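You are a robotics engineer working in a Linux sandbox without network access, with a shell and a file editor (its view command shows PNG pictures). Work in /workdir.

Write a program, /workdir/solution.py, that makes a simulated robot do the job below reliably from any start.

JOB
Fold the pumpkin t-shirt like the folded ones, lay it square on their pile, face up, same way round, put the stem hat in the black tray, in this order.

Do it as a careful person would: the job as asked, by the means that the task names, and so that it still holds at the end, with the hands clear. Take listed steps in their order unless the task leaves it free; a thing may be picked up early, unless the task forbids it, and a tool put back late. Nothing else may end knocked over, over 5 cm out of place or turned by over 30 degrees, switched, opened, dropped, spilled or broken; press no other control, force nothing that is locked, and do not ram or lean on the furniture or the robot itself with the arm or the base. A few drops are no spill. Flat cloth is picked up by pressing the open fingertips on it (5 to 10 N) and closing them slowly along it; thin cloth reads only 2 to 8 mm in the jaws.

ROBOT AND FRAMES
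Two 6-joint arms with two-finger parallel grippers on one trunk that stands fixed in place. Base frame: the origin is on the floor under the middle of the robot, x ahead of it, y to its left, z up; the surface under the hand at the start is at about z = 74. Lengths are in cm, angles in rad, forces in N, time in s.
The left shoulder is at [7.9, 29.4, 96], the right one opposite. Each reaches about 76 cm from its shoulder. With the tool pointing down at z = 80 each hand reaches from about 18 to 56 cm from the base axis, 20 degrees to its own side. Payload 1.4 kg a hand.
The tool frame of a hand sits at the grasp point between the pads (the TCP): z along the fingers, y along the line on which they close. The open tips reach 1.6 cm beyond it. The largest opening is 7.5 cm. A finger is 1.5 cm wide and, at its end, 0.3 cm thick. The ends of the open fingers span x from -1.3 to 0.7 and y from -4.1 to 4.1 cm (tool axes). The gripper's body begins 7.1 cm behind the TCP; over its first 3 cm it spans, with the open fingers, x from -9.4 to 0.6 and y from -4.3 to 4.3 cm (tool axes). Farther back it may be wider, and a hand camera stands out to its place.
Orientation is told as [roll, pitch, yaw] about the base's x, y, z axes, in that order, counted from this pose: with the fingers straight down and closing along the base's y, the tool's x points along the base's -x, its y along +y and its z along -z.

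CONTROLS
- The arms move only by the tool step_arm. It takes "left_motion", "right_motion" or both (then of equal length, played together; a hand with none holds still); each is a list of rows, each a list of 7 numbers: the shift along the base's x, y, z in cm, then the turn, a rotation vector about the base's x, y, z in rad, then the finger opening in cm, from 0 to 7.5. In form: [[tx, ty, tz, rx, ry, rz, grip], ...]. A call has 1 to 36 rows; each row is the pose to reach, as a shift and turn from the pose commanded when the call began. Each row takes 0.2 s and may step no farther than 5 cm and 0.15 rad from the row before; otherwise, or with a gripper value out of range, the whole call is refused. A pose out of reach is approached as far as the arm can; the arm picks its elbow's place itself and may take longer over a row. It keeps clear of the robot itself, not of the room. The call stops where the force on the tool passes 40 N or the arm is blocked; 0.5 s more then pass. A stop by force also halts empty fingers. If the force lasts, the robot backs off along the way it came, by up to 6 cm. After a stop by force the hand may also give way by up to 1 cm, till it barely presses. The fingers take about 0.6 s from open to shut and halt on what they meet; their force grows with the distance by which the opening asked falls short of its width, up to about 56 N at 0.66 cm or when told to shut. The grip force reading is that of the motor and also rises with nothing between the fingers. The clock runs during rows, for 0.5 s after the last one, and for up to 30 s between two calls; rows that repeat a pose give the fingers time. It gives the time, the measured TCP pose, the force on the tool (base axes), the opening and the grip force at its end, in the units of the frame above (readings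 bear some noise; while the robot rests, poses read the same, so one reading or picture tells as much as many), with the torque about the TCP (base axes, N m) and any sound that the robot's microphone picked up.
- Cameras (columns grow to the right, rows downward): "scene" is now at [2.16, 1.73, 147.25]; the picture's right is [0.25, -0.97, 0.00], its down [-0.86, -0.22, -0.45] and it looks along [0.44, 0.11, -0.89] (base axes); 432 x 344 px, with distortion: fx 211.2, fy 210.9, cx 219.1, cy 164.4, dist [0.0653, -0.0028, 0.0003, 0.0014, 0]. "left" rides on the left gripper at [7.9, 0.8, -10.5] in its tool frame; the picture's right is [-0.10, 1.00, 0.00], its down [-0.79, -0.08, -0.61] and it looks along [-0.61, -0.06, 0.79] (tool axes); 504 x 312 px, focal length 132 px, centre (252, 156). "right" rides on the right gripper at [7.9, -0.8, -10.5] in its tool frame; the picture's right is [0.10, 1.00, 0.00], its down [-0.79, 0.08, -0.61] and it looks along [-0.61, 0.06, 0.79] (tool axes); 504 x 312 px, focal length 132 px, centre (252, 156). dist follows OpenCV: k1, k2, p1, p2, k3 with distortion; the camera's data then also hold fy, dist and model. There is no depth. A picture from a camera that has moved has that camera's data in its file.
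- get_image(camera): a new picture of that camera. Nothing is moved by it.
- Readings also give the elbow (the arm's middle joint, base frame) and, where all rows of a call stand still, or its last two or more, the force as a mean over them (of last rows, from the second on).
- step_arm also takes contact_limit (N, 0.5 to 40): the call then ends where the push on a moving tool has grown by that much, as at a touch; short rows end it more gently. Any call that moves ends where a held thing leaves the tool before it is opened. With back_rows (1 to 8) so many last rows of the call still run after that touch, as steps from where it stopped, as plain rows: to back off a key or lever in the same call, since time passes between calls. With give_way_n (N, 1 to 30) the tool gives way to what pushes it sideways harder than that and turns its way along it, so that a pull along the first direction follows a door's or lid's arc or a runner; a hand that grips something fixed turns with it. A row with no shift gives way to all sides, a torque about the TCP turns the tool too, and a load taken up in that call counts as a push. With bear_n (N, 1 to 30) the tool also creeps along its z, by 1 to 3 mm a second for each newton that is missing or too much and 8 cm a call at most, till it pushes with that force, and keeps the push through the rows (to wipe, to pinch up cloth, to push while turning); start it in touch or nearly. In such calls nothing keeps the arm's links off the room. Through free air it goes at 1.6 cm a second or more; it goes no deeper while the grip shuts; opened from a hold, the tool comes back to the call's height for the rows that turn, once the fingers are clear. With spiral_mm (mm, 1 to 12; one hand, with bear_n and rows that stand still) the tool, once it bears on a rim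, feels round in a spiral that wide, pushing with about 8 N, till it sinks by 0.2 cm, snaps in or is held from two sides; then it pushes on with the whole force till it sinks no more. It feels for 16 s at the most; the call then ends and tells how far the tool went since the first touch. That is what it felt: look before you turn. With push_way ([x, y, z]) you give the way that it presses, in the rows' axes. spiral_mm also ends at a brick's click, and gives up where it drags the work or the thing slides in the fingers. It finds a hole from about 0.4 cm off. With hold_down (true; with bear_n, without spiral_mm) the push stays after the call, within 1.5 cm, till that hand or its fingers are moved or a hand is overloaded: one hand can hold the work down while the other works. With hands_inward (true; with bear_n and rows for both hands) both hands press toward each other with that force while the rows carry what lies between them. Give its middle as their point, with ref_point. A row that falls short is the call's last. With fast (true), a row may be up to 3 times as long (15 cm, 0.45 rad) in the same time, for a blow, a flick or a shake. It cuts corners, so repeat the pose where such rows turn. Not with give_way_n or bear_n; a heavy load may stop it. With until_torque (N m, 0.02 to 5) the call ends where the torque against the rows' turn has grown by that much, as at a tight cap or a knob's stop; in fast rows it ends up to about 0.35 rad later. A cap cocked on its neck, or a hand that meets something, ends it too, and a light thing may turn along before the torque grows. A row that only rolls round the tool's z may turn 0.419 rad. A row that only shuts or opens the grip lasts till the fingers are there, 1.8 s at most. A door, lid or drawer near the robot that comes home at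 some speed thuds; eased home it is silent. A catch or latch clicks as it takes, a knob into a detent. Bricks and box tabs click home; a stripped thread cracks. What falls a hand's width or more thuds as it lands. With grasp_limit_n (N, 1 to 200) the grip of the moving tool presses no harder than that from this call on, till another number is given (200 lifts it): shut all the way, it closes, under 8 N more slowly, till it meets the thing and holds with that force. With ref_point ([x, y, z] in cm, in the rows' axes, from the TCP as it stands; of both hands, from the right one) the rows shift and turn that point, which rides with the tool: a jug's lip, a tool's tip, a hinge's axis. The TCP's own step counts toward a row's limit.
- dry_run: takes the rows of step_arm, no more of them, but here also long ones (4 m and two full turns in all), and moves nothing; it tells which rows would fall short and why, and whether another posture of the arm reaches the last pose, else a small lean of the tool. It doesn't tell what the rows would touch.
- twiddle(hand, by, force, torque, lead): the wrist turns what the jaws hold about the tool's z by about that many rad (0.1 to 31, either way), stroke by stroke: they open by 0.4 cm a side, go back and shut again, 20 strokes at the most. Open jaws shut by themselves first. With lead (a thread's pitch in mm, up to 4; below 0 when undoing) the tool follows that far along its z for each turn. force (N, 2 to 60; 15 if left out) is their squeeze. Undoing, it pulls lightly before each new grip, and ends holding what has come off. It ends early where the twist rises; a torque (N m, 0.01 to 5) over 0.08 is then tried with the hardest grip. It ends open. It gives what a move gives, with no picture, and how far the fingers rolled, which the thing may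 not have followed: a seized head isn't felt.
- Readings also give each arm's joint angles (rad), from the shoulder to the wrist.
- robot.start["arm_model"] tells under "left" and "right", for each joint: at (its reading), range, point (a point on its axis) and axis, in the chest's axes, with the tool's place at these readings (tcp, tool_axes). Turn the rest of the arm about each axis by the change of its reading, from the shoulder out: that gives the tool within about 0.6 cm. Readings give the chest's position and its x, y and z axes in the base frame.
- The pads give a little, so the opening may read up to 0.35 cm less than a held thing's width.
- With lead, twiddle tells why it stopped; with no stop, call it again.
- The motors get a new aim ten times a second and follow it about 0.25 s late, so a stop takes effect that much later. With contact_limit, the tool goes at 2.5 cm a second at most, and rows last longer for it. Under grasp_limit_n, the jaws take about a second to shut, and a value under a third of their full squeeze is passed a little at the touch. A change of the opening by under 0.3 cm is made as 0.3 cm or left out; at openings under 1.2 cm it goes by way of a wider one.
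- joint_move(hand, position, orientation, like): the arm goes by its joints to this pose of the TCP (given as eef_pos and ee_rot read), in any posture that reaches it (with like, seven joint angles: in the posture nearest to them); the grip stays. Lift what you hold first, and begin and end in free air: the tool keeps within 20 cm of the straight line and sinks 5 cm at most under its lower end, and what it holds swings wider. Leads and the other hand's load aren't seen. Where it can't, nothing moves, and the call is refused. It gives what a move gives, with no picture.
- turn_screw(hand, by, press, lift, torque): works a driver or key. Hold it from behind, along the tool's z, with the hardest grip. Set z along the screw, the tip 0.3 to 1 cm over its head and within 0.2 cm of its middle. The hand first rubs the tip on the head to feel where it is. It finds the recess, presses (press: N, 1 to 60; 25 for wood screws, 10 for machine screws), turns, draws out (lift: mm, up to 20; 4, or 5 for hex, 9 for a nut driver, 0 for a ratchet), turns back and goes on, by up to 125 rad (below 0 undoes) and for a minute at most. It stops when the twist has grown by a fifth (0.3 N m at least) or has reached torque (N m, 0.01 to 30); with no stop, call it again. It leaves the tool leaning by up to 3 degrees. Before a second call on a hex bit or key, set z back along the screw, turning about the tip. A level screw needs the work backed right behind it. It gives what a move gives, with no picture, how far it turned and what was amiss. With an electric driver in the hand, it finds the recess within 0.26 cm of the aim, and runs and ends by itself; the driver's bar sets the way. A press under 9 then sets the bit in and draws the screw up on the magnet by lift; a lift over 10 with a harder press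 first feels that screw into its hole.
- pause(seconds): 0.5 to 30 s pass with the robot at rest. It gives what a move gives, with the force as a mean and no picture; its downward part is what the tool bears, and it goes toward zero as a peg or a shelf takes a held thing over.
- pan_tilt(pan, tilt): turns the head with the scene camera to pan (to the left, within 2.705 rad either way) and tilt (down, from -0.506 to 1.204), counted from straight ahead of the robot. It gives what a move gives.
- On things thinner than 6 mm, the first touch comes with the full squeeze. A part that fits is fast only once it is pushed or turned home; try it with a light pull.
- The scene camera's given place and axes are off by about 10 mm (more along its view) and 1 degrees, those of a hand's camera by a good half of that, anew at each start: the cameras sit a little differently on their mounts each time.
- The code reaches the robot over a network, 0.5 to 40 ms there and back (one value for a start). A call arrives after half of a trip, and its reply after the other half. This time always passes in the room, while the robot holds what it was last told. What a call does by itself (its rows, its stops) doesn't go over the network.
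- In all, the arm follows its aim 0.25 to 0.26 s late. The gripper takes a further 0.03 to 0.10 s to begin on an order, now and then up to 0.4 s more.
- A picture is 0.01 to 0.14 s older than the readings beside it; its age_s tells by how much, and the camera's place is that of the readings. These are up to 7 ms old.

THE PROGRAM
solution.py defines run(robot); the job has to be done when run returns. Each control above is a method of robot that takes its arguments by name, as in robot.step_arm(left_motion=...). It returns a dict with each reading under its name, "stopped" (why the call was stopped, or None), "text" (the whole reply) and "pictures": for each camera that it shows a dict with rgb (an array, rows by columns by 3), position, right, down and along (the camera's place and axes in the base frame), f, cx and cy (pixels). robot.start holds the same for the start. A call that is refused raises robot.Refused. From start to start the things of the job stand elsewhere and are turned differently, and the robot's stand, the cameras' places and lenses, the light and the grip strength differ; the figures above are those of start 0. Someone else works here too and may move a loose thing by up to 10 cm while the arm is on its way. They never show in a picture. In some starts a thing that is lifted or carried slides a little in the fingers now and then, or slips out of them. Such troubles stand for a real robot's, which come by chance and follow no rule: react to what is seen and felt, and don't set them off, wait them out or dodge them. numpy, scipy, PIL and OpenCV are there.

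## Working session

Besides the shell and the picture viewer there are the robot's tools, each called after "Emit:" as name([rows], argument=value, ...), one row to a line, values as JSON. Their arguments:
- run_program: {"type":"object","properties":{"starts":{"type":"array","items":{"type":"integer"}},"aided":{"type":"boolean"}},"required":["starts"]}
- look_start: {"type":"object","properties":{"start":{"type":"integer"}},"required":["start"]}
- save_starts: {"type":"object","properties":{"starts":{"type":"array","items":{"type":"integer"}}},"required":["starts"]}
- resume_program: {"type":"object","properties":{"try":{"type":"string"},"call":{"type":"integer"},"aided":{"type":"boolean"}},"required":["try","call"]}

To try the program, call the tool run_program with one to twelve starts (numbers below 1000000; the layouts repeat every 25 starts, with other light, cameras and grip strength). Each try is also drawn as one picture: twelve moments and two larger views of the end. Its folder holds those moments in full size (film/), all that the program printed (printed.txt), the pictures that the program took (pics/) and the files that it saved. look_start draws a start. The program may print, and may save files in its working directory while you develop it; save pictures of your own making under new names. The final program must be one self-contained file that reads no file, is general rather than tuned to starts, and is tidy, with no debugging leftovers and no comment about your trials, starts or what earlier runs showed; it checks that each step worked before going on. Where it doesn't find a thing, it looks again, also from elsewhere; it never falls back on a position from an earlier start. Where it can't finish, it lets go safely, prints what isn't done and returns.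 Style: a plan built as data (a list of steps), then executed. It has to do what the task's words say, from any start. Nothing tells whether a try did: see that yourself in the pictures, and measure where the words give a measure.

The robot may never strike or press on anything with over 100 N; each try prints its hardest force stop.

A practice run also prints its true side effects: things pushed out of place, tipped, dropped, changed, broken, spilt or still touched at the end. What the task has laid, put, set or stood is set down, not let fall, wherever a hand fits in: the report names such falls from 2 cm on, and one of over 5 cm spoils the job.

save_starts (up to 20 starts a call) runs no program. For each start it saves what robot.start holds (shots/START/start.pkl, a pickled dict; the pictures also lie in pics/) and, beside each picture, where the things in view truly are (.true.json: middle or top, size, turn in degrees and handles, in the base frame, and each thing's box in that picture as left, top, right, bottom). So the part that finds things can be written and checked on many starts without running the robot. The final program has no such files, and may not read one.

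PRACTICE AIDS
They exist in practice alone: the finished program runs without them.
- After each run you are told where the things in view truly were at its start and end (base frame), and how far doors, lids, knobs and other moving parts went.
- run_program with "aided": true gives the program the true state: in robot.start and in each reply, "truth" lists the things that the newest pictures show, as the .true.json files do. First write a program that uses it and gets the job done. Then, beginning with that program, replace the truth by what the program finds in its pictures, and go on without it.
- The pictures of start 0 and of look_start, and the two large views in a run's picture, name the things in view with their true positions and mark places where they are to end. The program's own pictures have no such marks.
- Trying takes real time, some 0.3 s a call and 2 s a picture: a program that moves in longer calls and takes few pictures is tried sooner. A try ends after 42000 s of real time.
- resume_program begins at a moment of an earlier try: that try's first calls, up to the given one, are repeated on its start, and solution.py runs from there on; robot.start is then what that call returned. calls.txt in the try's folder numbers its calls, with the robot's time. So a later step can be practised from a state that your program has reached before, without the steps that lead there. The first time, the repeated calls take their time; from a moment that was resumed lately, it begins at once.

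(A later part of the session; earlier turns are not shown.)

```bash
cd /workdir; cat dev/p2.py
```

```text
# ---------------------------------------------------------------- handling cloth

@dataclass
class Pinch:
    """Where and how a hand is to pinch up the edge of a cloth."""
    edge: np.ndarray        # a point of the edge
    inward: np.ndarray      # the way from there into the cloth
    axes: np.ndarray
    outline: np.ndarray     # to know the cloth by in the hand's pictures
    depth: float            # how far inside the edge the inner finger lands
    margin: float = 1.4     # how far outside it the outer finger lands
    thickness: float = 0.3
    rocking: float = 0.0    # degrees a cm of closing, to keep the outer finger down beside a stack
    leader: str = None      # the hand that judges the sideways place from above, if there are two
    push_back: float = None  # where layers lie stacked: how far to take back one that is in the way
    floor: float = TABLE    # the table's height there, as the hand reads it
    shift: np.ndarray = field(default_factory=lambda: np.zeros(3))  # as the hand's camera finds it

    def pose(self, above, opening=None):
        middle = self.edge + self.shift + self.inward * (self.depth - self.margin) / 2
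        return Pose(at_height(middle, self.floor + self.thickness + above), self.axes,
                    opening or min(self.depth + self.margin, 7.5))

    def sight(self, picture, **window):
        shift, fit = match(picture, self.outline + self.shift, self.edge + self.shift,
                           (self.floor, self.floor + self.thickness), **window)
        if fit < 0.5:
            raise Trouble("the cloth is not where it was seen")
        return shift

    def left_behind(self, picture):
        spot = self.edge + self.shift + 0.7 * self.inward
        return TopView(picture, self.floor + 0.2, spot, 0.8, 0.1).orange().mean() > 0.5

    def closing(self, start):
        """Rows that sweep the outer finger in while the inner one stays where it is."""
        count = np.ceil(start.grip / 0.8)
        sweeps = start.grip * np.clip(np.arange(count + 4) / count, 0, 1)
        return [Pose(start.tip + self.inward * (sweep + 0.3 * (sweep == start.grip)) / 2,
                     leaned(start.axes, -self.inward, self.rocking * sweep), start.grip - sweep)
                for sweep in sweeps]


def sight_from_above(job, pinches, **window):
    shifts = {hand: pinch.sight(job.eyes.from_hand(hand), **window) for hand, pinch in pinches.items()}
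    for hand, pinch in pinches.items():
        led = shifts.get(pinch.leader or hand, np.zeros(3))
        pinch.shift = pinch.shift + led + pinch.inward * ((shifts[hand] - led) @ pinch.inward)


def land_on_edges(job, pinches, force):
    """Set the open fingers down astride the edges, and again where the cameras show them off."""
    arms = job.arms
    arms.settle({hand: [pinch.pose(3, 5.5)] for hand, pinch in pinches.items()}, step=4)
    sight_from_above(job, pinches)
    arms.settle({hand: [pinch.pose(2.5), pinch.pose(1.1)] for hand, pinch in pinches.items()})
    off = list(pinches)
    for tries_left in (2, 1, 0):
        arms.press(off, force)
        for hand in off:
            pinch = pinches[hand]
            pinch.floor = arms.pose(hand).finger_tips()[:, 2].min()
            pinch.shift = pinch.shift + pinch.sight(job.eyes.from_hand(hand))
        aims = arms.apart({hand: pinch.pose(0).tip + arms.lag(hand) for hand, pinch in pinches.items()})
        misses = {}
        for hand, aim in aims.items():
            short, aside = Frame(arms.aim[hand].tip, heading(pinches[hand].inward)).local(aim)
            if not (-0.6 < short < 0.35 and abs(aside) < 0.4 * len(pinches) + 0.3):
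                misses[hand] = (aim - arms.aim[hand].tip) * LEVEL
        if not (misses and tries_left):
            return
        clear = {hand: (SAG - arms.lag(hand)[2] + 1.5) * UP for hand in misses}
        arms.nudge({hand: [clear[hand], clear[hand] + miss, clear[hand] + miss - 0.7 * UP]
                    for hand, miss in misses.items()})
        off = list(misses)


def missed_layers(job, pinches):
    """Raise the pinched edges for a look under them. Gives the hands that left the lowest layer lying."""
    raised = {hand: 1.7 * UP + 1.5 * pinch.inward for hand, pinch in pinches.items()}
    job.arms.nudge({hand: [shift] * 2 for hand, shift in raised.items()})
    missed = [hand for hand, pinch in pinches.items() if pinch.left_behind(job.eyes.from_hand(hand))]
    job.arms.nudge({hand: [(hand in missed) * pinch.push_back * pinch.inward - raised[hand]]
                    for hand, pinch in pinches.items()})
    return missed


def pinch_up(job, pinches, force):
    """Pinch up edges of the cloth. Gives the pose in which each hand shut."""
    arms, shut = job.arms, {}
    for hand, pinch in pinches.items():
        pinch.floor = table_reading(hand, pinch.edge)
    arms.come({hand: pinch.pose(8, 5.5) for hand, pinch in pinches.items()})
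    sight_from_above(job, pinches, size=7, search=5.5)
    for _ in range(4):
        land_on_edges(job, pinches, force)
        arms.bear({hand: pinch.closing(arms.aim[hand]) for hand, pinch in pinches.items()}, force)
        shut.update({hand: arms.pose(hand) for hand in pinches})
        arms.lift({hand: UP + 0.3 * pinch.inward for hand, pinch in pinches.items()})
        stacked = {hand: pinch for hand, pinch in pinches.items()
                   if arms.holds(hand) and pinch.push_back is not None}
        missed = missed_layers(job, stacked) if stacked else []
        pinches = {hand: pinch for hand, pinch in pinches.items() if hand in missed or not arms.holds(hand)}
        if not pinches:
            return shut
        arms.move({hand: [Pose(grip=5.5)] * 3 for hand in pinches})
        for hand, pinch in pinches.items():
            pinch.depth += 0.2
            pinch.axes = leaned(pinch.axes, -pinch.inward, 3 if hand in missed else -2)
    raise Trouble("the fingers do not get hold of the cloth")


def release(arms, hands, onward, way):
    """Open a little along a way of (on, up, opening, lean back), so that the edge falls flat."""
    paths = {}
    for hand in hands:
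        tip, axes, _ = arms.aim[hand]
        path = [Pose(tip + on * onward + up * UP, leaned(axes, -onward, back), grip) for on, up, grip, back in way]
        paths[hand] = path + [Pose(path[-1].tip - 4 * path[-1].axes[:, 2])]
    arms.move(paths, step=1.5)


def dropping(stroke):
    return [(0.3, 0, 1.5, 0), (0.8, 0, 2.5, 0), (stroke, 0.5, 2.5, 0), (stroke, 2, 2.5, 0)]


def check_hold(arms, hands):
    if not all(arms.holds(hand) for hand in hands):
        raise Trouble("the cloth slipped out of the fingers")


def swing(arms, hand, end, axes, height, bow=np.zeros((5, 3))):
    """Carry a pinched edge over in an arc, bowed sideways by the given offsets."""
    start, way = arms.pose(hand), []
    for share in np.linspace(0, 1, 15)[1:]:
        tip = (start.tip + (end - start.tip) * (1 - np.cos(np.pi * share)) / 2
               + UP * (height * np.sin(np.pi * share) + arms.lag(hand)[2])
               + [np.interp(share, (0, 0.3, 0.55, 0.8, 1), offsets) for offsets in bow.T])
        way.append(Pose(tip, blend(arms.aim[hand].axes, axes, min(1, 2 * share))))
    arms.move({hand: way + way[-1:]}, step=2.6, turn=0.13)
    check_hold(arms, [hand])


class Pair:
    """Both hands side by side, each at its own distance from the axis of a frame on the table.

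    The arms read a place differently, so each has its own copy of the frame. The arm nearer to its
    shoulder is the stiffer and truer one: it leads sideways, and the other keeps a held edge taut.
    """

    def __init__(self, job, frames, aside, gap):
        self.arms, self.eyes = job.arms, job.eyes
        self.frames, self.aside, self.gap = frames, aside, gap

    @property
    def leader(self):
        return nearer_hand(self.frames["left"].origin)

    @property
    def frame(self):
        return self.frames[self.leader]

    def shift(self, by):
        self.frames = {hand: frame.shifted(by) for hand, frame in self.frames.items()}

    def carry(self, way, step=2.5):
        """Go along a way of (u, height, pitch)."""
        paths, across = {hand: [] for hand in SIDES}, self.frame.v
        for u, z, pitch in way:
            tips = {hand: self.frames[hand].at(u, self.aside[hand], z) + self.arms.lag(hand) for hand in SIDES}
            for hand, side in SIDES.items():
                tip = tips[hand] + (table_reading(hand, tips[hand]) - TABLE) * UP
                if hand != self.leader:
                    tip = tip + across * ((tips[self.leader] - tip) @ across + side * self.gap)
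                paths[hand].append(Pose(tip, paired(hand, tip, self.frame.deg, pitch)))
        self.arms.move(paths, step=step, turn=0.13)

    def sight(self, outline, corner, thickness, **window):
        """Move the frames to where the hand cameras find an outline, each by the corner on its side."""
        shifts = {}
        for hand, side in SIDES.items():
            frame = self.frames[hand]
            spot = frame.at(corner[0], side * corner[1])
            floor = table_reading(hand, spot)
            shift, fit = match(self.eyes.from_hand(hand), frame.polygon(outline), spot,
                               (floor, floor + thickness), **window)
            if fit > 0.5:
                shifts[hand] = shift
        for hand in SIDES:
            shift = shifts.get(hand, next(iter(shifts.values()), np.zeros(3)))
            self.frames[hand] = self.frames[hand].shifted(shift)

    def let_fall(self, way):
        release(self.arms, SIDES, self.frame.u, way)
        self.arms.nudge({hand: [6 * side * self.frame.v + 3 * UP - 3 * self.frame.u]
                         for hand, side in SIDES.items()})


def take_edge(job, frame, outline, spot, force, tilt, **settings):
    """Pinch up an edge that runs across a frame, at a spot (u, v) and at its mirror image."""
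    leader = nearer_hand(frame.origin)
    edges = {hand: frame.at(spot[0], side * spot[1]) for hand, side in SIDES.items()}
    pinches = {hand: Pinch(edge, frame.u, paired(hand, edge, frame.deg, -tilt), frame.polygon(outline),
                           leader=leader, **settings) for hand, edge in edges.items()}
    for hand, side in SIDES.items():
        if hand != leader:
            pinches[hand].shift = -side * SPREAD * frame.v
    shut = pinch_up(job, pinches, force)
    frames = {hand: frame.shifted(pinch.shift) for hand, pinch in pinches.items()}
    aside = {hand: frames[hand].local(shut[hand].tip)[1] for hand in SIDES}
    return Pair(job, frames, aside, distance(shut["left"].tip, shut["right"].tip) + STRETCH)


def drag(arms, starts, ways, force, catch_ups=0):
    """Press the open fingers on the cloth and take it along ways of (shift, tool axes)."""
    arms.come({hand: start.raised(6) for hand, start in starts.items()})
    arms.settle({hand: [start.raised(1.4)] for hand, start in starts.items()})
    arms.press(list(starts), force)
    goals = {hand: arms.pose(hand).tip + way[-1][0] for hand, way in ways.items()}
    pressing = {"step": 0.8, "turn": 0.13, "bear_n": force, "push_way": [0, 0, -1]}
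    arms.move({hand: [Pose(arms.aim[hand].tip + shift, axes) for shift, axes in way + way[-1:]]
               for hand, way in ways.items()}, **pressing)
    for _ in range(catch_ups):
        behind = {hand: [(goal - arms.pose(hand).tip) * LEVEL] * 2 for hand, goal in goals.items()}
        if np.linalg.norm(list(behind.values()), axis=-1).max() > 0.4:
            arms.nudge(behind, **pressing)
    arms.lift(dict.fromkeys(starts, 3 * UP))
    arms.nudge({hand: [UP - 4 * arms.aim[hand].axes[:, 2]] for hand in starts})


def slide(arms, frames, height, shift, by, force):
    """Shift and turn folded cloth with a hand on either side, ahead of its middle so as to pull it."""
    starts, ways, aside = {}, {}, PAIR_GAP / 2 + 0.3
    for hand, side in SIDES.items():
        frame = frames[hand]
        first, last = Frame(frame.origin, frame.deg - by / 2), Frame(frame.origin + shift, frame.deg + by / 2)
        ahead = np.clip(1.5 * shift @ frame.u, -2.5, 2.5)
        tip, end = first.at(ahead, side * aside, height), last.at(ahead, side * (aside + 0.2), height)
        starts[hand] = Pose(tip, paired(hand, tip, first.deg), 2)
        ways[hand] = [(end - tip, paired(hand, end, last.deg))]
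    drag(arms, starts, ways, force, catch_ups=3)


def crosswise(hand, tip, yaw):
    """Tool axes that close across a heading, leaning back to reach, or forward to clear the plate."""
    forward = (PLATE_EDGE + 10.5 - tip[0]) * 4.5
    if forward > 0:
        return leaned(upright(yaw), direction(yaw), min(forward, 33))
    return least_lean(hand, tip, yaw, -direction(yaw))


# ---------------------------------------------------------------- the steps

HALF_WIDTH = 9.0                            # of the folded shirt
SLEEVE_GRIP, SLEEVE_ARC, SLEEVE_DROP = (29.6, 22.5), 6.6, {1: 2.8, -1: 3.8}
SLEEVE_BOW = (0, -3, -2, 2, 1.5)            # toward the hem first, so that its corner goes over too
SLEEVE_TRAVEL = {("left", 1): (-0.3, 20.9), ("left", -1): (-0.5, 21.2), ("right", -1): (-2.1, 20.1)}
SPREAD = 1.5                                # how much farther apart hands side by side are than they read
STRETCH = 3.0                               # how much farther apart they aim than they hold an edge
HEM_CLEAR = 25.3                            # the least x at which hands side by side can work
HEM_APEX, HEM_SHORT, HEM_DROP = (20.5, 19.5), 5.7, 2.4
TURN = 190
SHOULDER_GRIP, SHOULDER_MARGIN = (0.3, 5.8), 0.3
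LAY_START, LAY_RUN, LAY_ASIDE, LAY_DROP = -12.3, 15.7, -0.9, 6.5
WIPING = [(0.3, 0, 1.5, 0), (0.8, -0.3, 2.5, 2), (2, -0.8, 2.5, 8), (7, -0.8, 2.5, 18), (7.5, 2, 2.5, 18)]
FACE_PLACE = -0.5                           # of the print, beyond the pile's, when their edges match best


class Job:
    """The robot, and what its scene camera has shown so far."""

    def __init__(self, robot):
        self.arms = Arms(robot)
        self.eyes = Eyes(robot, self.arms)
        self.attempts = 0           # at the present step
        self.bias = np.zeros(3)     # from where the scene camera sees a thing to where the hands find it
        self.shirt = None           # frame of the shirt, at the middle of its hem
        self.cloth = None           # the patch that it covers
        self.turned = False
        self.pile = None            # the patch of the pile
        self.pile_frames = None     # where each hand finds the pile
        self.pair = None            # the hands, while they hold the folded shirt
        self.laid = None            # frame of the shirt on the pile
        self.tray = self.hat = None

    def see_shirt(self):
        """Find the shirt again, whichever of its sides are folded in by now."""
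        def finder(picture):
            patch = nearest(cloth_patches(picture, 0.5), self.shirt.at(20, 0))
            if patch is None or patch.area < 450:
                return None
            frame, share = max((fit_outline(picture, patch, shirt_outline(folded), self.shirt)
< truncated lines 295-326 >
....arms.pose(hand))
        if error is not None:
            job.eyes.mount[hand] = error


def side_is_in(job, side):
    job.see_shirt()
    return side * job.outermost(side, first=14)[1] < HALF_WIDTH + 4.5


def fold_side(job, side):
    """Take the sleeve by its tip over to the middle; the whole side follows it."""
    if side * job.outermost(side)[1] < SLEEVE_TIP[1] - 3:
        return tuck(job, side, job.outermost(side, first=14))
    (u, v), shirt = SLEEVE_GRIP, job.shirt.shifted(job.bias)
    edge, middle = shirt.at(u, side * v), shirt.at(u, 0)
    hand = "right" if side < 0 and reach("right", middle) < min(reach("left", edge) + 6, 65.5) else "left"
    pinch = Pinch(edge, -side * shirt.v, crosswise(hand, edge, shirt.deg), shirt.polygon(shirt_outline()), 2.3)
    shut = pinch_up(job, {hand: pinch}, 5)[hand]
    if side > 0:
        job.bias = job.bias + pinch.shift
    onward, across = SLEEVE_TRAVEL[hand, side]
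    end = shut.tip + onward * shirt.u + across * pinch.inward
    end[2] = table_reading(hand, end) + SLEEVE_DROP[side]
    farthest, axes = end + max(SLEEVE_BOW) * shirt.u, pinch.axes
    if not reaches(hand, farthest, axes):
        axes = least_lean(hand, farthest, shirt.deg, spare=2.5)
    swing(job.arms, hand, end, axes, SLEEVE_ARC, np.outer(SLEEVE_BOW, shirt.u))
    release(job.arms, [hand], pinch.inward, dropping(3.5))


def hem_is_clear(job):
    return (job.shirt.origin + job.bias)[0] > HEM_CLEAR - 1.2


def pull_out(job):
    shirt = job.shirt.shifted(job.bias)
    spot, shift = shirt.at(35.3, 0, 0.6), shirt.u * (HEM_CLEAR + 0.5 - shirt.origin[0])
    axes = crosswise("left", spot + shift, shirt.deg)
    drag(job.arms, {"left": Pose(spot, axes, 4.5)}, {"left": [(shift, axes)]}, 6)
    job.shirt = job.shirt.shifted(shift)
    job.see_shirt()


def stray_corners(job):
    """The hem's corners that stand out beyond the straight line of their side's fold."""
    strays = []
    for side in (1, -1):
        line = np.polyfit(*np.array([job.outermost(side, u - 1, u + 1) for u in range(17, 35, 2)]).T, 1)
        u, v = job.outermost(side, last=12)
        if side * (v - np.polyval(line, u)) > 2.2 or side * v > HALF_WIDTH + 3:
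            strays.append((side, (u, v)))
    return strays


def tuck(job, side, point):
    """Turn in a point that sticks out on one side."""
    shirt, (u, v) = job.shirt.shifted(job.bias), point
    edge, across = shirt.at(max(u, 1.5), v), -side * shirt.v
    hand = nearer_hand(shirt.at(u, v / 2))
    pinch = Pinch(edge, across, crosswise(hand, edge, shirt.deg), job.cloth.outline + job.bias, 2.3)
    shut = pinch_up(job, {hand: pinch}, 5)[hand]
    if u < 12:
        end, height = shirt.at(1.5, side * 5.3) + pinch.shift, 5
    else:
        excess = side * v - HALF_WIDTH
        end, height = shut.tip + (2 * excess - 4.5) * across, 0.6 * excess
    end[2] = table_reading(hand, end) + 2
    swing(job.arms, hand, end, crosswise(hand, end, shirt.deg), height)
    release(job.arms, [hand], across, dropping(2))


def tuck_corner(job):
    tuck(job, *stray_corners(job)[0])
    job.see_shirt()


def fold_across(job):
    """Lift the hem till the shirt slides within reach, then lay it just short of the collar."""
    shirt = job.shirt.shifted(job.bias)
    left, right = (job.outermost(side, last=3)[1] for side in (1, -1))
    hem, half = shirt.shifted(shirt.v * (left + right) / 2), (left - right) / 2 + 0.2
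    pair = take_edge(job, hem, [(0, half), (20, half), (20, -half), (0, -half)], (0, half - 2.4), 6,
                     tilt=9, depth=2.4, thickness=0.7, push_back=0)
    job.bias = job.bias + pair.frame.origin - hem.origin
    pair.shift(shirt.origin - hem.origin)
    back = HEM_APEX[0] - pair.frame.origin[0]
    pair.carry([(2.5, 6, 0), (1.5, 11, -5), (back, HEM_APEX[1], -10)])
    check_hold(job.arms, SIDES)
    pair.shift(pair.frame.u * (back + 44.5 - HEM_APEX[1] - NAPE[0]))
    end = NAPE[0] - HEM_SHORT
    for stop, search in (((end - 10, 13, -5), 5.0), ((end - 3.5, 5.2, 0), 3.0)):
        pair.carry([stop])
        pair.sight(shirt_outline((1, -1)), (38.5, 7.5), 0.6, size=search + 1, search=search)
    pair.carry([(end - 1.5, HEM_DROP + 0.8, 0)] + [(end, HEM_DROP, 0)] * 2, 2)
    pair.let_fall(dropping(2))


def is_packet(job):
    job.see_packet()
    return job.cloth.length < 26


def is_turned(job):
    """The end with the sloping shoulders, which is the less filled one, faces the robot."""
    u, _ = job.cloth.frame.local(job.cloth.points)
    return job.turned and np.sum(u < u.min() + 2) < 1.2 * np.sum(u > u.max() - 2)


def turn_packet(job):
    """Press on the packet's middle and turn it on the table; it stays a little behind the hand."""
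    packet = job.cloth.frame.shifted(job.bias)
    by = -TURN - packet.deg
    yaw = heading(packet.origin - SHOULDER["left"]) - by / 2
    shift = vec(41, job.pile.centre[1] + job.bias[1] + 31.5, TABLE) - packet.origin
    way = [(shift * share, upright(yaw + by * share)) for share in (0.25, 0.5, 0.75, 1)]
    drag(job.arms, {"left": Pose(packet.at(0, 0, 2), upright(yaw), 7.4)}, {"left": way}, 10)
    job.turned = True
    job.arms.move({"left": [Pose(job.arms.aim["left"].tip + 3 * UP, upright(yaw + by / 2))]})
    job.see_packet()


def is_straight(job):
    return abs(job.cloth.frame.deg) < 10 + 4 * job.attempts


def straighten_packet(job):
    frame = Frame(job.cloth.frame.origin + job.bias, 0)
    slide(job.arms, dict.fromkeys(SIDES, frame), 2, np.zeros(3), -1.1 * job.cloth.frame.deg, 5)
    job.see_packet()


def measure_pile(job):
    """Find the pile's far corners with the hands where they will end up laying the shirt."""
    job.pile = job.eyes.find("pile", lambda picture: find_pile(picture, job.pile.centre))
    frame = job.pile.frame.shifted(job.bias + job.pile.frame.u)
    pair = Pair(job, dict.fromkeys(SIDES, frame), {hand: 6.5 * side for hand, side in SIDES.items()}, 12)
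    spots = {hand: frame.at(2, 8 * side, 12) for hand, side in SIDES.items()}
    job.arms.come({hand: Pose(tip, paired(hand, tip, frame.deg), 4) for hand, tip in spots.items()})
    for _ in range(2):
        pair.carry([(4.5, LAY_DROP + 0.7, 8)], 4)
        pair.sight(PILE_OUTLINE, (8.5, 7.5), PILE_HEIGHT - 0.5)
    job.pile_frames = pair.frames
    job.arms.rise(SIDES, 88)


def take_packet(job):
    """Gather the shoulders, which stick out from under the hem, into one grip with the hem."""
    packet, length = job.cloth.frame.shifted(job.bias), job.cloth.length
    outline = [(NECK_POINT[0] - u, v) for u, v in shirt_outline((1, -1))]
    depth = np.clip(6.4 + 0.9 * (length - 21), 5.4, 7.2)
    job.pair = take_edge(job, packet.shifted(-packet.u * (length / 2 + 0.5)), outline, SHOULDER_GRIP, 6,
                         tilt=24 - 2.5 * (depth + SHOULDER_MARGIN), rocking=2.5, depth=depth,
                         margin=SHOULDER_MARGIN, push_back=1.5)
    job.pair.carry([(8, 5, 0)])
    check_hold(job.arms, SIDES)


def lay_on_pile(job):
    """Let the packet hang from its open end, and lay it over away from the robot."""
    pair = job.pair
    pair.carry([(9.5, 11, 0), (11, 16, 0), (12, 20, -5), (12, 22, -5)])
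    pair.frames = {hand: frame.shifted(LAY_ASIDE * frame.v) for hand, frame in job.pile_frames.items()}
    start = max(LAY_START, PLATE_EDGE + 2.3 - pair.frame.origin[0])
    end = start + LAY_RUN
    pair.carry([(start + 5, 22, -5), (start, 21, -3)])
    check_hold(job.arms, SIDES)
    pair.carry([(start + share * LAY_RUN, z, pitch) for share, z, pitch in
                ((0, 17.5, 3), (0.15, 16.2, 3), (0.45, 14, 3), (0.77, 10, 5))], 2)
    pair.carry([(end - 0.8, LAY_DROP + 0.8, 8)] + [(end, LAY_DROP, 8)] * 2, 2)
    pair.let_fall(WIPING)


def is_square(job):
    """The shirt's print lies over the place where that of the pile showed."""
    def finder(picture):
        stack = nearest(cloth_patches(picture, LAID_HEIGHT), job.pile.centre)
        if stack and stack.shows_face:
            frame, likeness = match_face(job.pile, stack)
            return frame if likeness > 0.7 else None

    face = job.eyes.find("shirt's face", finder)
    job.laid, pile, slack = face.shifted(-FACE_PLACE * face.u), job.pile.frame, 1 + 0.3 * job.attempts
    return distance(job.laid.origin, pile.origin) < 1.1 * slack and abs(job.laid.deg - pile.deg) < 4.5 * slack


def square_up(job):
    shift, by = job.pile.frame.origin - job.laid.origin, job.pile.frame.deg - job.laid.deg
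    frames = {hand: frame.shifted(-shift) for hand, frame in job.pile_frames.items()}
    slide(job.arms, frames, LAID_HEIGHT, 1.1 * shift, 1.1 * by, 4)


def stem_grip(job, hand, place, leans=range(20, 50, 2)):
    """The tool's axes and lean for holding the hat at a place, with its camera clear of the pile."""
    straight = heading(place - SHOULDER[hand])
    for swerve in sorted(range(-60, 61, 10), key=abs):
        for lean in leans:
            axes = leaned(upright(straight + swerve), -direction(straight + swerve), lean)
            tip = on_stem(place, axes).tip
            camera = tip + axes @ CAMERA_CORNER
            beside = np.abs(job.pile_frames[hand].local(camera)).max() > HALF_WIDTH + 6
            if reaches(hand, tip, axes) and (beside or camera[2] > place[2] + LAID_HEIGHT + 1.3):
                return axes, lean
    return None, None


def on_stem(place, axes, grip=None, onward=0.0):
    beyond, height = STEM_GRIP
    return Pose(place + (beyond + onward) * unit(axes[:, 2] * LEVEL) + height * UP, axes, grip)


def hover_over_hat(job, hand):
    """Close in on the hat by the hand's camera, following it if it has been moved."""
    hat = job.hat + job.bias
    axes, lean = stem_grip(job, hand, hat)
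    job.arms.come({hand: on_stem(hat, axes, 7).raised(12)})
    for height in (12, 4.5, 4.5, 4.5, 4.5):
        job.arms.settle({hand: [on_stem(hat, axes).raised(height)] * 2})
        seen = find_hat(job.eyes.from_hand(hand), hat, close=True)
        if seen is None:
            raise Trouble("the hat is not where it was seen")
        moved, hat = distance(seen, hat), seen
        if height < 12 and moved < 0.8:
            break
        if moved > 2.5:
            axes, lean = stem_grip(job, hand, hat)
            if axes is None:
                raise Trouble(f"the hat is out of the {hand} hand's reach")
    return hat, axes, lean


def take_hat(job, hand, hat, axes):
    """Take the hat by its stem. Gives how much higher than planned the fingers hold it."""
    arms = job.arms
    arms.settle({hand: [on_stem(hat, axes, 5.5).raised(1.5)]})
    for onward in (0, 0.6, -0.6):
        grip = on_stem(hat, axes, 5.5, onward)
        arms.arrive(hand, grip)
        arms.move({hand: [Pose(grip=0)]}, grasp_limit_n=15)
        higher = arms.pose(hand).tip[2] - grip.tip[2]
        arms.nudge({hand: [HAT_CARRY * UP]}, step=1.5)
        if arms.holds(hand, 0.5):
            return higher
        arms.move({hand: [Pose(grip=5.5)] * 3})
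    raise Trouble("the fingers missed the hat")


def move_hat(job):
    """Set the hat in the tray or, with the left hand, down where the right one reaches it."""
    arms = job.arms
    hand = next((hand for hand in ("right", "left") if stem_grip(job, hand, job.hat + job.bias)[1]), None)
    if hand is None:
        raise Trouble("the hat is out of reach")
    hat, axes, lean = hover_over_hat(job, hand)
    place, floor = (job.tray.origin + job.bias, TRAY_FLOOR) if hand == "right" else (HANDOVER, 0)
    place = at_height(place, hat[2] + table_reading(hand, place) - table_reading(hand, hat))
    end_axes, _ = stem_grip(job, hand, place, [lean])
    if end_axes is None:
        raise Trouble("the tray is out of reach")
    down = floor + take_hat(job, hand, hat, axes)
    for within in (12, 3):
        arms.settle({hand: [on_stem(place, end_axes).raised(down + HAT_CARRY)]}, step=2, turn=0.1)
        tray = hand == "right" and find_tray(job.eyes.from_hand(hand), place, within)
        if tray:
            place = at_height(tray.origin, place[2])
    if not arms.holds(hand, 0.5):
        raise Trouble("the hat slipped out of the fingers")
    arms.settle({hand: [on_stem(place, end_axes).raised(down + 2)]}, step=2)
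    arms.settle({hand: [on_stem(place, end_axes).raised(down - 0.2)] * 2}, step=0.7)
    arms.move({hand: [Pose(grip=5)] * 3}, grasp_limit_n=200)
    arms.nudge({hand: [4 * UP, 13 * UP]})


def hat_is_in_tray(job):
    job.tray = job.eyes.find("tray", find_tray)
    job.hat = job.eyes.find("hat", lambda picture: find_hat(picture, job.tray.origin))
    return np.abs(job.tray.local(job.hat)).max() < 2.8


# ---------------------------------------------------------------- the plan

Step = namedtuple("Step", "name act done tries", defaults=(None, 2))

PLAN = [
    Step("find the shirt and the pile", survey),
    Step("check the hand cameras", calibrate),
    Step("fold the left side in", partial(fold_side, side=1), partial(side_is_in, side=1), 3),
    Step("fold the right side in", partial(fold_side, side=-1), partial(side_is_in, side=-1), 3),
    Step("pull the hem clear of the robot", pull_out, hem_is_clear, 3),
    Step("turn the hem corners in", tuck_corner, lambda job: not stray_corners(job), 3),
    Step("fold the hem up to the collar", fold_across, is_packet),
    Step("turn the folded shirt round", turn_packet, is_turned),
    Step("set it straight", straighten_packet, is_straight, 3),
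    Step("measure the pile", measure_pile),
    Step("take the folded shirt by its open end", take_packet),
    Step("lay it on the pile", lay_on_pile, tries=1),
    Step("set it square on the pile", square_up, is_square, 3),
    Step("put the hat in the tray", move_hat, hat_is_in_tray, 6),
]


def let_go(arms):
    """Set down whatever the hands hold, open them and raise them."""
    holding = [hand for hand in SIDES if arms.holds(hand)]
    if holding:
        arms.move({hand: [Pose(at_height(arms.aim[hand].tip, TABLE + 2))] for hand in holding},
                  contact_limit=10)
        arms.move({hand: [Pose(grip=5)] * 3 for hand in holding}, grasp_limit_n=200)
    arms.rise(SIDES, 88)


def carry_out(job, step):
    """Act till the step's check finds it done; a step without one checks itself as it goes."""
    for attempts in range(step.tries + 1):
        job.attempts = attempts
        try:
            if step.done and step.done(job):
                return True
            if attempts < step.tries:
                step.act(job)
                if not step.done:
                    return True
        except (Trouble, job.arms.robot.Refused) as trouble:
            print(f"Trouble in '{step.name}': {trouble}")
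            with suppress(Trouble, job.arms.robot.Refused):
                let_go(job.arms)
    return False


def run(robot):
    job = Job(robot)
    for index, step in enumerate(PLAN):
        if not carry_out(job, step):
            print("Not done:", "; ".join(step.name for step in PLAN[index:]))
            break
    with suppress(Trouble, robot.Refused):
        job.arms.park()
```

Emit:
run_program(starts=[200,201,202,205,207,209,206,208,210,231,233,235], aided=true)

```text
start 200: the program ran to its end; ended at 220 s after 172 calls; force stops 0; side effects: none; picture: runs/030_start200/film.png
truly, at the start (base frame, cm): pumpkin t-shirt middle [39.7, 18.5, 74.2], its own corners (two of the hem, then the upper outer ends) [[19.2, 3.4, 74.2], [19.2, 33.6, 74.3], [49.8, 41.5, 74.3], [49.8, -4.5, 74.3]], the middle of its top edge [57.7, 18.5, 74.2], 100% lying open; stem hat middle [62.2, -5.8, 76.3], turned 137.0 degrees; tray top [47.7, -21.5, 74.4], turned -90.0 degrees; folded pumpkin t-shirt middle [28.5, -16.6, 77.0], turned -89.0 degrees; folded pumpkin t-shirt middle [29.2, -17.2, 75.0], turned -91.0 degrees; black tray middle [47.7, -21.5, 74.9], turned -90.0 degrees; blue plug middle [40.2, 49.6, 74.7], turned 90.0 degrees
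truly, at the end (base frame, cm): pumpkin t-shirt middle [28.3, -16.8, 79.1], its own corners (two of the hem, then the upper outer ends) [[37.0, -10.0, 78.6], [36.7, -24.2, 79.0], [30.7, -15.4, 79.1], [29.1, -17.7, 78.5]], the middle of its top edge [37.8, -16.7, 78.5], 32% lying open; stem hat middle [48.2, -20.9, 76.7], turned 164.0 degrees; tray top [47.7, -21.5, 74.4], turned -90.0 degrees; blue plug middle [40.2, 49.6, 74.7], turned 90.0 degrees; yellow plug middle [44.2, 56.6, 74.7], turned 90.0 degrees; red plug middle [48.2, 49.3, 74.7], turned 90.0 degrees; folded pumpkin t-shirt middle [28.5, -16.6, 77.0], turned -89.0 degrees; folded pumpkin t-shirt middle [29.2, -17.2, 75.0], turned -91.0 degrees; black tray middle [47.7, -21.5, 74.9], turned -90.0 degrees; red tie bar middle [55.7, -63.8, 75.2], turned 0.0 degrees

start 201: the program ran to its end; ended at 224 s after 177 calls; force stops 0; side effects: none; picture: runs/030_start201/film.png
truly, at the start (base frame, cm): pumpkin t-shirt middle [41.1, 25.0, 74.2], its own corners (two of the hem, then the upper outer ends) [[20.3, 10.3, 74.2], [20.8, 40.4, 74.3], [51.5, 47.9, 74.3], [50.8, 1.8, 74.3]], the middle of its top edge [59.1, 24.7, 74.2], 100% lying open; stem hat middle [57.7, 2.3, 76.3], turned -64.0 degrees; tray top [47.7, -16.5, 74.4], turned -90.0 degrees; red tie bar middle [55.7, -58.8, 75.2], turned 0.0 degrees; blue eye lever middle [56.5, -63.5, 75.3], turned 0.0 degrees; blue eye lever middle [56.5, -68.5, 75.3], turned 0.0 degrees; eyeball middle [65.7, -60.8, 75.7], turned -125.0 degrees; black tray middle [47.7, -16.5, 74.9], turned -90.0 degrees; blue plug middle [40.2, 54.6, 74.7], turned 90.0 degrees; eyeball middle [65.7, -68.0, 75.7], turned -65.0 degrees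; folded pumpkin t-shirt middle [28.0, -11.1, 77.0], turned -90.0 degrees; folded pumpkin t-shirt middle [28.6, -11.7, 75.0], turned -93.0 degrees; red plug middle [48.2, 54.3, 74.7], turned 90.0 degrees
truly, at the end (base frame, cm): pumpkin t-shirt middle [27.0, -11.3, 79.1], its own corners (two of the hem, then the upper outer ends) [[35.3, -4.9, 78.8], [34.4, -17.1, 78.7], [28.9, -9.4, 79.0], [29.4, -14.1, 78.6]], the middle of its top edge [36.5, -10.9, 78.8], 30% lying open; stem hat middle [48.6, -14.9, 76.7], turned -26.0 degrees; tray top [47.7, -16.5, 74.4], turned -90.0 degrees; blue plug middle [40.2, 54.6, 74.7], turned 90.0 degrees; yellow plug middle [44.2, 61.6, 74.7], turned 90.0 degrees; red plug middle [48.2, 54.3, 74.7], turned 90.0 degrees; black plug middle [36.2, 75.3, 74.7], turned 90.0 degrees; folded pumpkin t-shirt middle [28.0, -11.1, 77.0], turned -90.0 degrees; folded pumpkin t-shirt middle [28.6, -11.7, 75.0], turned -93.0 degrees; red tie bar middle [55.7, -58.8, 75.2], turned 0.0 degrees; black tray middle [47.7, -16.5, 74.9], turned -90.0 degrees

start 202: the program ran to its end; ended at 251 s after 196 calls; force stops 0; side effects: none; picture: runs/030_start202/film.png
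truly, at the start (base frame, cm): pumpkin t-shirt middle [38.0, 15.1, 74.2], its own corners (two of the hem, then the upper outer ends) [[18.2, -0.8, 74.2], [16.8, 29.3, 74.3], [47.1, 38.6, 74.3], [49.1, -7.4, 74.3]], the middle of its top edge [56.0, 15.9, 74.2], 100% lying open; stem hat middle [56.0, -11.6, 76.3], turned -92.0 degrees; tray top [47.7, -26.5, 74.4], turned -90.0 degrees; folded pumpkin t-shirt middle [28.5, -21.6, 77.0], turned -89.0 degrees; folded pumpkin t-shirt middle [29.2, -22.2, 75.0], turned -91.0 degrees; black tray middle [47.7, -26.5, 74.9], turned -90.0 degrees; blue plug middle [40.2, 44.6, 74.7], turned 90.0 degrees; red plug middle [48.2, 44.3, 74.7], turned 90.0 degrees
truly, at the end (base frame, cm): pumpkin t-shirt middle [26.1, -21.8, 79.6], its own corners (two of the hem, then the upper outer ends) [[35.5, -17.1, 78.8], [25.8, -29.3, 79.1], [30.9, -18.5, 79.9], [27.8, -26.7, 78.6]], the middle of its top edge [36.1, -22.1, 78.2], 26% lying open; stem hat middle [48.9, -26.8, 76.7], turned -105.0 degrees; tray top [47.7, -26.5, 74.4], turned -90.0 degrees; blue plug middle [40.2, 44.6, 74.7], turned 90.0 degrees; folded pumpkin t-shirt middle [28.5, -21.6, 77.0], turned -89.0 degrees; black plug middle [36.2, 65.3, 74.7], turned 90.0 degrees; yellow plug middle [44.2, 51.6, 74.7], turned 90.0 degrees; folded pumpkin t-shirt middle [29.2, -22.2, 75.0], turned -91.0 degrees; red plug middle [48.2, 44.3, 74.7], turned 90.0 degrees; black tray middle [47.7, -26.5, 74.9], turned -90.0 degrees

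start 205: the program ran to its end; ended at 223 s after 180 calls; force stops 0; side effects: none; picture: runs/030_start205/film.png
truly, at the start (base frame, cm): pumpkin t-shirt middle [38.0, 20.1, 74.2], its own corners (two of the hem, then the upper outer ends) [[18.2, 4.1, 74.2], [16.8, 34.2, 74.2], [46.9, 43.6, 74.3], [49.2, -2.4, 74.3]], the middle of its top edge [56.0, 21.0, 74.2], 100% lying open; stem hat middle [52.9, -11.2, 76.3], turned -96.0 degrees; tray top [47.7, -21.5, 74.4], turned -90.0 degrees; folded pumpkin t-shirt middle [27.6, -14.7, 77.0], turned -89.0 degrees; folded pumpkin t-shirt middle [28.3, -15.4, 75.0], turned -92.0 degrees; black tray middle [47.7, -21.5, 74.9], turned -90.0 degrees; red tie bar middle [55.7, -63.8, 75.2], turned 0.0 degrees; blue plug middle [40.2, 49.6, 74.7], turned 90.0 degrees; blue eye lever middle [56.5, -68.5, 75.3], turned 0.0 degrees
truly, at the end (base frame, cm): pumpkin t-shirt middle [26.0, -16.3, 79.1], its own corners (two of the hem, then the upper outer ends) [[35.4, -11.8, 78.8], [34.7, -21.7, 79.1], [27.1, -13.7, 79.4], [28.8, -19.3, 78.7]], the middle of its top edge [34.9, -14.7, 78.8], 29% lying open; stem hat middle [48.2, -21.6, 76.7], turned -105.0 degrees; tray top [47.7, -21.5, 74.4], turned -90.0 degrees; blue plug middle [40.2, 49.6, 74.7], turned 90.0 degrees; yellow plug middle [44.2, 56.6, 74.7], turned 90.0 degrees; red plug middle [48.2, 49.3, 74.7], turned 90.0 degrees; folded pumpkin t-shirt middle [27.6, -14.7, 77.0], turned -89.0 degrees; folded pumpkin t-shirt middle [28.3, -15.4, 75.0], turned -92.0 degrees; black tray middle [47.7, -21.5, 74.9], turned -90.0 degrees; black lead middle [35.5, 84.6, 74.6]; red tie bar middle [55.7, -63.8, 75.2], turned 0.0 degrees

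start 207: the program ran to its end; ended at 245 s after 191 calls; force stops 0; side effects: none; picture: runs/030_start207/film.png
truly, at the start (base frame, cm): pumpkin t-shirt middle [39.7, 23.5, 74.2], its own corners (two of the hem, then the upper outer ends) [[19.2, 8.4, 74.2], [19.2, 38.6, 74.3], [49.8, 46.5, 74.3], [49.8, 0.5, 74.3]], the middle of its top edge [57.7, 23.5, 74.2], 100% lying open; stem hat middle [52.7, -5.8, 76.3], turned -72.0 degrees; tray top [47.7, -16.5, 74.4], turned -90.0 degrees; folded pumpkin t-shirt middle [28.2, -11.6, 77.0], turned -87.0 degrees; folded pumpkin t-shirt middle [28.9, -12.2, 75.0], turned -89.0 degrees; red tie bar middle [55.7, -58.8, 75.2], turned 0.0 degrees; black tray middle [47.7, -16.5, 74.9], turned -90.0 degrees; blue eye lever middle [56.5, -63.5, 75.3], turned 0.0 degrees
truly, at the end (base frame, cm): pumpkin t-shirt middle [25.8, -11.9, 79.1], its own corners (two of the hem, then the upper outer ends) [[32.3, -4.1, 78.6], [33.9, -19.1, 78.9], [28.8, -10.2, 79.0], [29.1, -13.8, 78.5]], the middle of its top edge [36.3, -11.5, 78.2], 33% lying open; stem hat middle [48.2, -16.5, 76.7], turned -83.0 degrees; tray top [47.7, -16.5, 74.4], turned -90.0 degrees; blue plug middle [40.2, 54.6, 74.7], turned 90.0 degrees; yellow plug middle [44.2, 61.6, 74.7], turned 90.0 degrees; red plug middle [48.2, 54.3, 74.7], turned 90.0 degrees; black plug middle [36.2, 75.3, 74.7], turned 90.0 degrees; folded pumpkin t-shirt middle [28.9, -12.2, 75.0], turned -89.0 degrees; red tie bar middle [55.7, -58.8, 75.2], turned 0.0 degrees; black tray middle [47.7, -16.5, 74.9], turned -90.0 degrees; blue eye lever middle [56.5, -63.5, 75.3], turned 0.0 degrees

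start 209: the program ran to its end; ended at 208 s after 169 calls; force stops 0; side effects: none; picture: runs/030_start209/film.png
truly, at the start (base frame, cm): pumpkin t-shirt middle [37.7, 25.2, 74.2], its own corners (two of the hem, then the upper outer ends) [[17.7, 9.5, 74.2], [16.7, 39.6, 74.2], [47.0, 48.6, 74.3], [48.5, 2.5, 74.3]], the middle of its top edge [55.7, 25.8, 74.2], 100% lying open; stem hat middle [55.5, 1.6, 76.3], turned 169.0 degrees; tray top [47.7, -16.5, 74.4], turned -90.0 degrees; folded pumpkin t-shirt middle [28.2, -9.8, 77.0], turned -89.0 degrees; folded pumpkin t-shirt middle [28.8, -10.5, 75.0], turned -92.0 degrees; black tray middle [47.7, -16.5, 74.9], turned -90.0 degrees; blue plug middle [40.2, 54.6, 74.7], turned 90.0 degrees; red plug middle [48.2, 54.3, 74.7], turned 90.0 degrees
truly, at the end (base frame, cm): pumpkin t-shirt middle [29.0, -6.9, 78.6], its own corners (two of the hem, then the upper outer ends) [[35.8, 5.2, 75.4], [38.6, 0.1, 75.7], [31.3, -6.8, 79.5], [30.4, -13.5, 78.9]], the middle of its top edge [36.6, -9.9, 78.3], 32% lying open; stem hat middle [48.3, -15.7, 76.7], turned -174.0 degrees; tray top [47.7, -16.5, 74.4], turned -90.0 degrees; blue plug middle [40.2, 54.6, 74.7], turned 90.0 degrees; yellow plug middle [44.2, 61.6, 74.7], turned 90.0 degrees; red plug middle [48.2, 54.3, 74.7], turned 90.0 degrees; black plug middle [36.2, 75.3, 74.7], turned 90.0 degrees; folded pumpkin t-shirt middle [28.1, -9.8, 77.0], turned -89.0 degrees; folded pumpkin t-shirt middle [28.8, -10.5, 75.0], turned -92.0 degrees; red tie bar middle [55.7, -58.8, 75.2], turned 0.0 degrees; black tray middle [47.7, -16.5, 74.9], turned -90.0 degrees; blue eye lever middle [56.5, -63.5, 75.3], turned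 0.0 degrees

start 206: the program ran to its end; ended at 244 s after 192 calls; force stops 0; side effects: none; picture: runs/030_start206/film.png
truly, at the start (base frame, cm): pumpkin t-shirt middle [42.7, 19.8, 74.2], its own corners (two of the hem, then the upper outer ends) [[21.7, 5.3, 74.2], [22.6, 35.4, 74.3], [53.5, 42.5, 74.3], [52.1, -3.5, 74.3]], the middle of its top edge [60.7, 19.3, 74.2], 100% lying open; stem hat middle [58.6, -9.2, 76.3], turned -106.0 degrees; tray top [52.7, -21.5, 74.4], turned -90.0 degrees; folded pumpkin t-shirt middle [33.1, -16.1, 77.0], turned -88.0 degrees; folded pumpkin t-shirt middle [33.8, -16.7, 75.0], turned -90.0 degrees; black tray middle [52.7, -21.5, 74.9], turned -90.0 degrees; blue plug middle [45.2, 49.6, 74.7], turned 90.0 degrees
truly, at the end (base frame, cm): pumpkin t-shirt middle [31.3, -16.2, 79.1], its own corners (two of the hem, then the upper outer ends) [[39.3, -6.8, 79.0], [40.5, -22.2, 78.9], [32.3, -13.2, 80.0], [33.3, -15.9, 78.5]], the middle of its top edge [41.1, -16.0, 78.3], 32% lying open; stem hat middle [53.0, -20.9, 76.7], turned -99.0 degrees; tray top [52.7, -21.5, 74.4], turned -90.0 degrees; blue plug middle [45.2, 49.6, 74.7], turned 90.0 degrees; yellow plug middle [49.2, 56.6, 74.7], turned 90.0 degrees; folded pumpkin t-shirt middle [33.1, -16.0, 77.0], turned -88.0 degrees; black plug middle [41.2, 70.3, 74.7], turned 90.0 degrees; folded pumpkin t-shirt middle [33.8, -16.7, 75.0], turned -90.0 degrees; red plug middle [53.2, 49.3, 74.7], turned 90.0 degrees; black tray middle [52.7, -21.5, 74.9], turned -90.0 degrees

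start 208: the program ran to its end; ended at 206 s after 169 calls; force stops 0; side effects: none; picture: runs/030_start208/film.png
truly, at the start (base frame, cm): pumpkin t-shirt middle [44.3, 14.6, 74.2], its own corners (two of the hem, then the upper outer ends) [[24.4, -1.3, 74.2], [23.2, 28.8, 74.3], [53.5, 38.0, 74.3], [55.3, -8.0, 74.3]], the middle of its top edge [62.3, 15.3, 74.2], 100% lying open; stem hat middle [60.3, -15.6, 76.3], turned 111.0 degrees; tray top [52.7, -26.5, 74.4], turned -90.0 degrees; folded pumpkin t-shirt middle [33.4, -19.4, 77.0], turned -85.0 degrees; folded pumpkin t-shirt middle [34.1, -19.8, 75.0], turned -87.0 degrees; blue plug middle [45.2, 44.6, 74.7], turned 90.0 degrees; black tray middle [52.7, -26.5, 74.9], turned -90.0 degrees; red plug middle [53.2, 44.3, 74.7], turned 90.0 degrees; yellow plug middle [49.2, 51.6, 74.7], turned 90.0 degrees
truly, at the end (base frame, cm): pumpkin t-shirt middle [32.2, -20.5, 79.1], its own corners (two of the hem, then the upper outer ends) [[39.5, -14.5, 79.4], [39.4, -25.1, 78.6], [36.2, -16.0, 79.3], [34.2, -24.3, 78.9]], the middle of its top edge [41.7, -19.7, 78.2], 29% lying open; stem hat middle [53.5, -26.7, 76.7], turned 125.0 degrees; tray top [52.7, -26.5, 74.4], turned -90.0 degrees; blue plug middle [45.2, 44.6, 74.7], turned 90.0 degrees; black plug middle [41.2, 65.3, 74.7], turned 90.0 degrees; folded pumpkin t-shirt middle [33.4, -19.4, 77.0], turned -85.0 degrees; yellow plug middle [49.2, 51.6, 74.7], turned 90.0 degrees; folded pumpkin t-shirt middle [34.1, -19.8, 75.0], turned -87.0 degrees; red plug middle [53.2, 44.3, 74.7], turned 90.0 degrees; black lead middle [40.5, 79.6, 74.6]; black tray middle [52.7, -26.5, 74.9], turned -90.0 degrees

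start 210: the program ran to its end; ended at 213 s after 170 calls; force stops 0; side effects: none; picture: runs/030_start210/film.png
truly, at the start (base frame, cm): pumpkin t-shirt middle [47.3, 14.7, 74.2], its own corners (two of the hem, then the upper outer ends) [[26.2, 0.4, 74.2], [27.4, 30.5, 74.2], [58.2, 37.3, 74.3], [56.5, -8.7, 74.3]], the middle of its top edge [65.3, 14.0, 74.2], 100% lying open; stem hat middle [56.9, -14.4, 76.3], turned -6.0 degrees; tray top [52.7, -26.5, 74.4], turned -90.0 degrees; folded pumpkin t-shirt middle [32.7, -19.5, 77.0], turned -89.0 degrees; folded pumpkin t-shirt middle [33.4, -20.2, 75.0], turned -92.0 degrees; black tray middle [52.7, -26.5, 74.9], turned -90.0 degrees; blue plug middle [45.2, 44.6, 74.7], turned 90.0 degrees
truly, at the end (base frame, cm): pumpkin t-shirt middle [31.6, -19.4, 79.3], its own corners (two of the hem, then the upper outer ends) [[41.1, -16.6, 80.2], [39.0, -25.0, 78.6], [35.1, -14.9, 79.4], [37.1, -18.8, 78.8]], the middle of its top edge [39.0, -20.5, 80.5], 26% lying open; stem hat middle [53.2, -26.5, 76.7], turned -20.0 degrees; tray top [52.7, -26.5, 74.4], turned -90.0 degrees; blue plug middle [45.2, 44.6, 74.7], turned 90.0 degrees; black plug middle [41.2, 65.3, 74.7], turned 90.0 degrees; folded pumpkin t-shirt middle [32.6, -19.5, 77.0], turned -89.0 degrees; yellow plug middle [49.2, 51.6, 74.7], turned 90.0 degrees; folded pumpkin t-shirt middle [33.3, -20.2, 75.0], turned -92.0 degrees; red plug middle [53.2, 44.3, 74.7], turned 90.0 degrees; black tray middle [52.7, -26.5, 74.9], turned -90.0 degrees

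start 231: the program ran to its end; ended at 264 s after 204 calls; force stops 0; side effects: none; picture: runs/030_start231/film.png
truly, at the start (base frame, cm): pumpkin t-shirt middle [42.7, 19.8, 74.2], its own corners (two of the hem, then the upper outer ends) [[21.7, 5.3, 74.2], [22.6, 35.4, 74.3], [53.5, 42.5, 74.3], [52.1, -3.5, 74.3]], the middle of its top edge [60.7, 19.3, 74.2], 100% lying open; stem hat middle [58.6, -9.2, 76.3], turned -106.0 degrees; tray top [52.7, -21.5, 74.4], turned -90.0 degrees; folded pumpkin t-shirt middle [33.1, -16.1, 77.0], turned -88.0 degrees; folded pumpkin t-shirt middle [33.8, -16.7, 75.0], turned -90.0 degrees; black tray middle [52.7, -21.5, 74.9], turned -90.0 degrees
truly, at the end (base frame, cm): pumpkin t-shirt middle [29.2, -17.6, 79.8], its own corners (two of the hem, then the upper outer ends) [[23.9, -24.2, 76.5], [37.9, -22.5, 79.4], [27.8, -16.6, 81.5], [29.5, -14.9, 79.2]], the middle of its top edge [39.9, -17.3, 78.2], 28% lying open; stem hat middle [52.9, -20.5, 76.7], turned -97.0 degrees; tray top [52.7, -21.5, 74.4], turned -90.0 degrees; blue plug middle [45.2, 49.6, 74.7], turned 90.0 degrees; yellow plug middle [49.2, 56.6, 74.7], turned 90.0 degrees; black plug middle [41.2, 70.3, 74.7], turned 90.0 degrees; folded pumpkin t-shirt middle [32.9, -15.2, 77.0], turned -93.0 degrees; red plug middle [53.2, 49.3, 74.7], turned 90.0 degrees; folded pumpkin t-shirt middle [33.5, -16.0, 75.0], turned -95.0 degrees; black tray middle [52.7, -21.5, 74.9], turned -90.0 degrees

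start 233: the program ran to its end; ended at 224 s after 178 calls; force stops 0; side effects: none; picture: runs/030_start233/film.png
truly, at the start (base frame, cm): pumpkin t-shirt middle [44.3, 14.6, 74.2], its own corners (two of the hem, then the upper outer ends) [[24.4, -1.3, 74.2], [23.2, 28.8, 74.3], [53.5, 38.0, 74.3], [55.3, -8.0, 74.3]], the middle of its top edge [62.3, 15.3, 74.2], 100% lying open; stem hat middle [60.3, -15.6, 76.3], turned 111.0 degrees; tray top [52.7, -26.5, 74.4], turned -90.0 degrees; folded pumpkin t-shirt middle [33.4, -19.4, 77.0], turned -85.0 degrees; folded pumpkin t-shirt middle [34.1, -19.8, 75.0], turned -87.0 degrees; black tray middle [52.7, -26.5, 74.9], turned -90.0 degrees; blue plug middle [45.2, 44.6, 74.7], turned 90.0 degrees
truly, at the end (base frame, cm): pumpkin t-shirt middle [30.4, -19.5, 79.7], its own corners (two of the hem, then the upper outer ends) [[38.7, -16.9, 78.7], [27.2, -23.9, 79.9], [34.9, -15.8, 80.2], [30.1, -21.1, 80.4]], the middle of its top edge [41.0, -19.1, 78.2], 26% lying open; stem hat middle [53.5, -26.6, 76.7], turned 95.0 degrees; tray top [52.7, -26.5, 74.4], turned -90.0 degrees; blue plug middle [45.2, 44.6, 74.7], turned 90.0 degrees; black plug middle [41.2, 65.3, 74.7], turned 90.0 degrees; folded pumpkin t-shirt middle [33.4, -19.4, 77.0], turned -84.0 degrees; yellow plug middle [49.2, 51.6, 74.7], turned 90.0 degrees; folded pumpkin t-shirt middle [34.1, -19.8, 75.0], turned -87.0 degrees; red plug middle [53.2, 44.3, 74.7], turned 90.0 degrees; black tray middle [52.7, -26.5, 74.9], turned -90.0 degrees

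start 235: the program ran to its end; ended at 223 s after 173 calls; force stops 0; side effects: none; picture: runs/030_start235/film.png
truly, at the start (base frame, cm): pumpkin t-shirt middle [47.3, 14.7, 74.2], its own corners (two of the hem, then the upper outer ends) [[26.2, 0.4, 74.2], [27.4, 30.5, 74.2], [58.2, 37.3, 74.3], [56.5, -8.7, 74.3]], the middle of its top edge [65.3, 14.0, 74.2], 100% lying open; stem hat middle [56.9, -14.4, 76.3], turned -6.0 degrees; tray top [52.7, -26.5, 74.4], turned -90.0 degrees; folded pumpkin t-shirt middle [32.7, -19.5, 77.0], turned -89.0 degrees; folded pumpkin t-shirt middle [33.4, -20.2, 75.0], turned -92.0 degrees; black tray middle [52.7, -26.5, 74.9], turned -90.0 degrees; blue plug middle [45.2, 44.6, 74.7], turned 90.0 degrees
truly, at the end (base frame, cm): pumpkin t-shirt middle [31.4, -15.7, 78.6], its own corners (two of the hem, then the upper outer ends) [[36.0, -4.6, 75.0], [41.3, -9.3, 77.6], [32.3, -17.0, 79.3], [25.8, -12.4, 78.7]], the middle of its top edge [41.0, -20.2, 78.2], 33% lying open; stem hat middle [53.0, -26.4, 76.7], turned -19.0 degrees; tray top [52.7, -26.5, 74.4], turned -90.0 degrees; folded pumpkin t-shirt middle [32.7, -19.6, 77.0], turned -89.0 degrees; black plug middle [41.2, 65.3, 74.7], turned 90.0 degrees; folded pumpkin t-shirt middle [33.4, -20.2, 75.0], turned -92.0 degrees; red plug middle [53.2, 44.3, 74.7], turned 90.0 degrees; black tray middle [52.7, -26.5, 74.9], turned -90.0 degrees
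```

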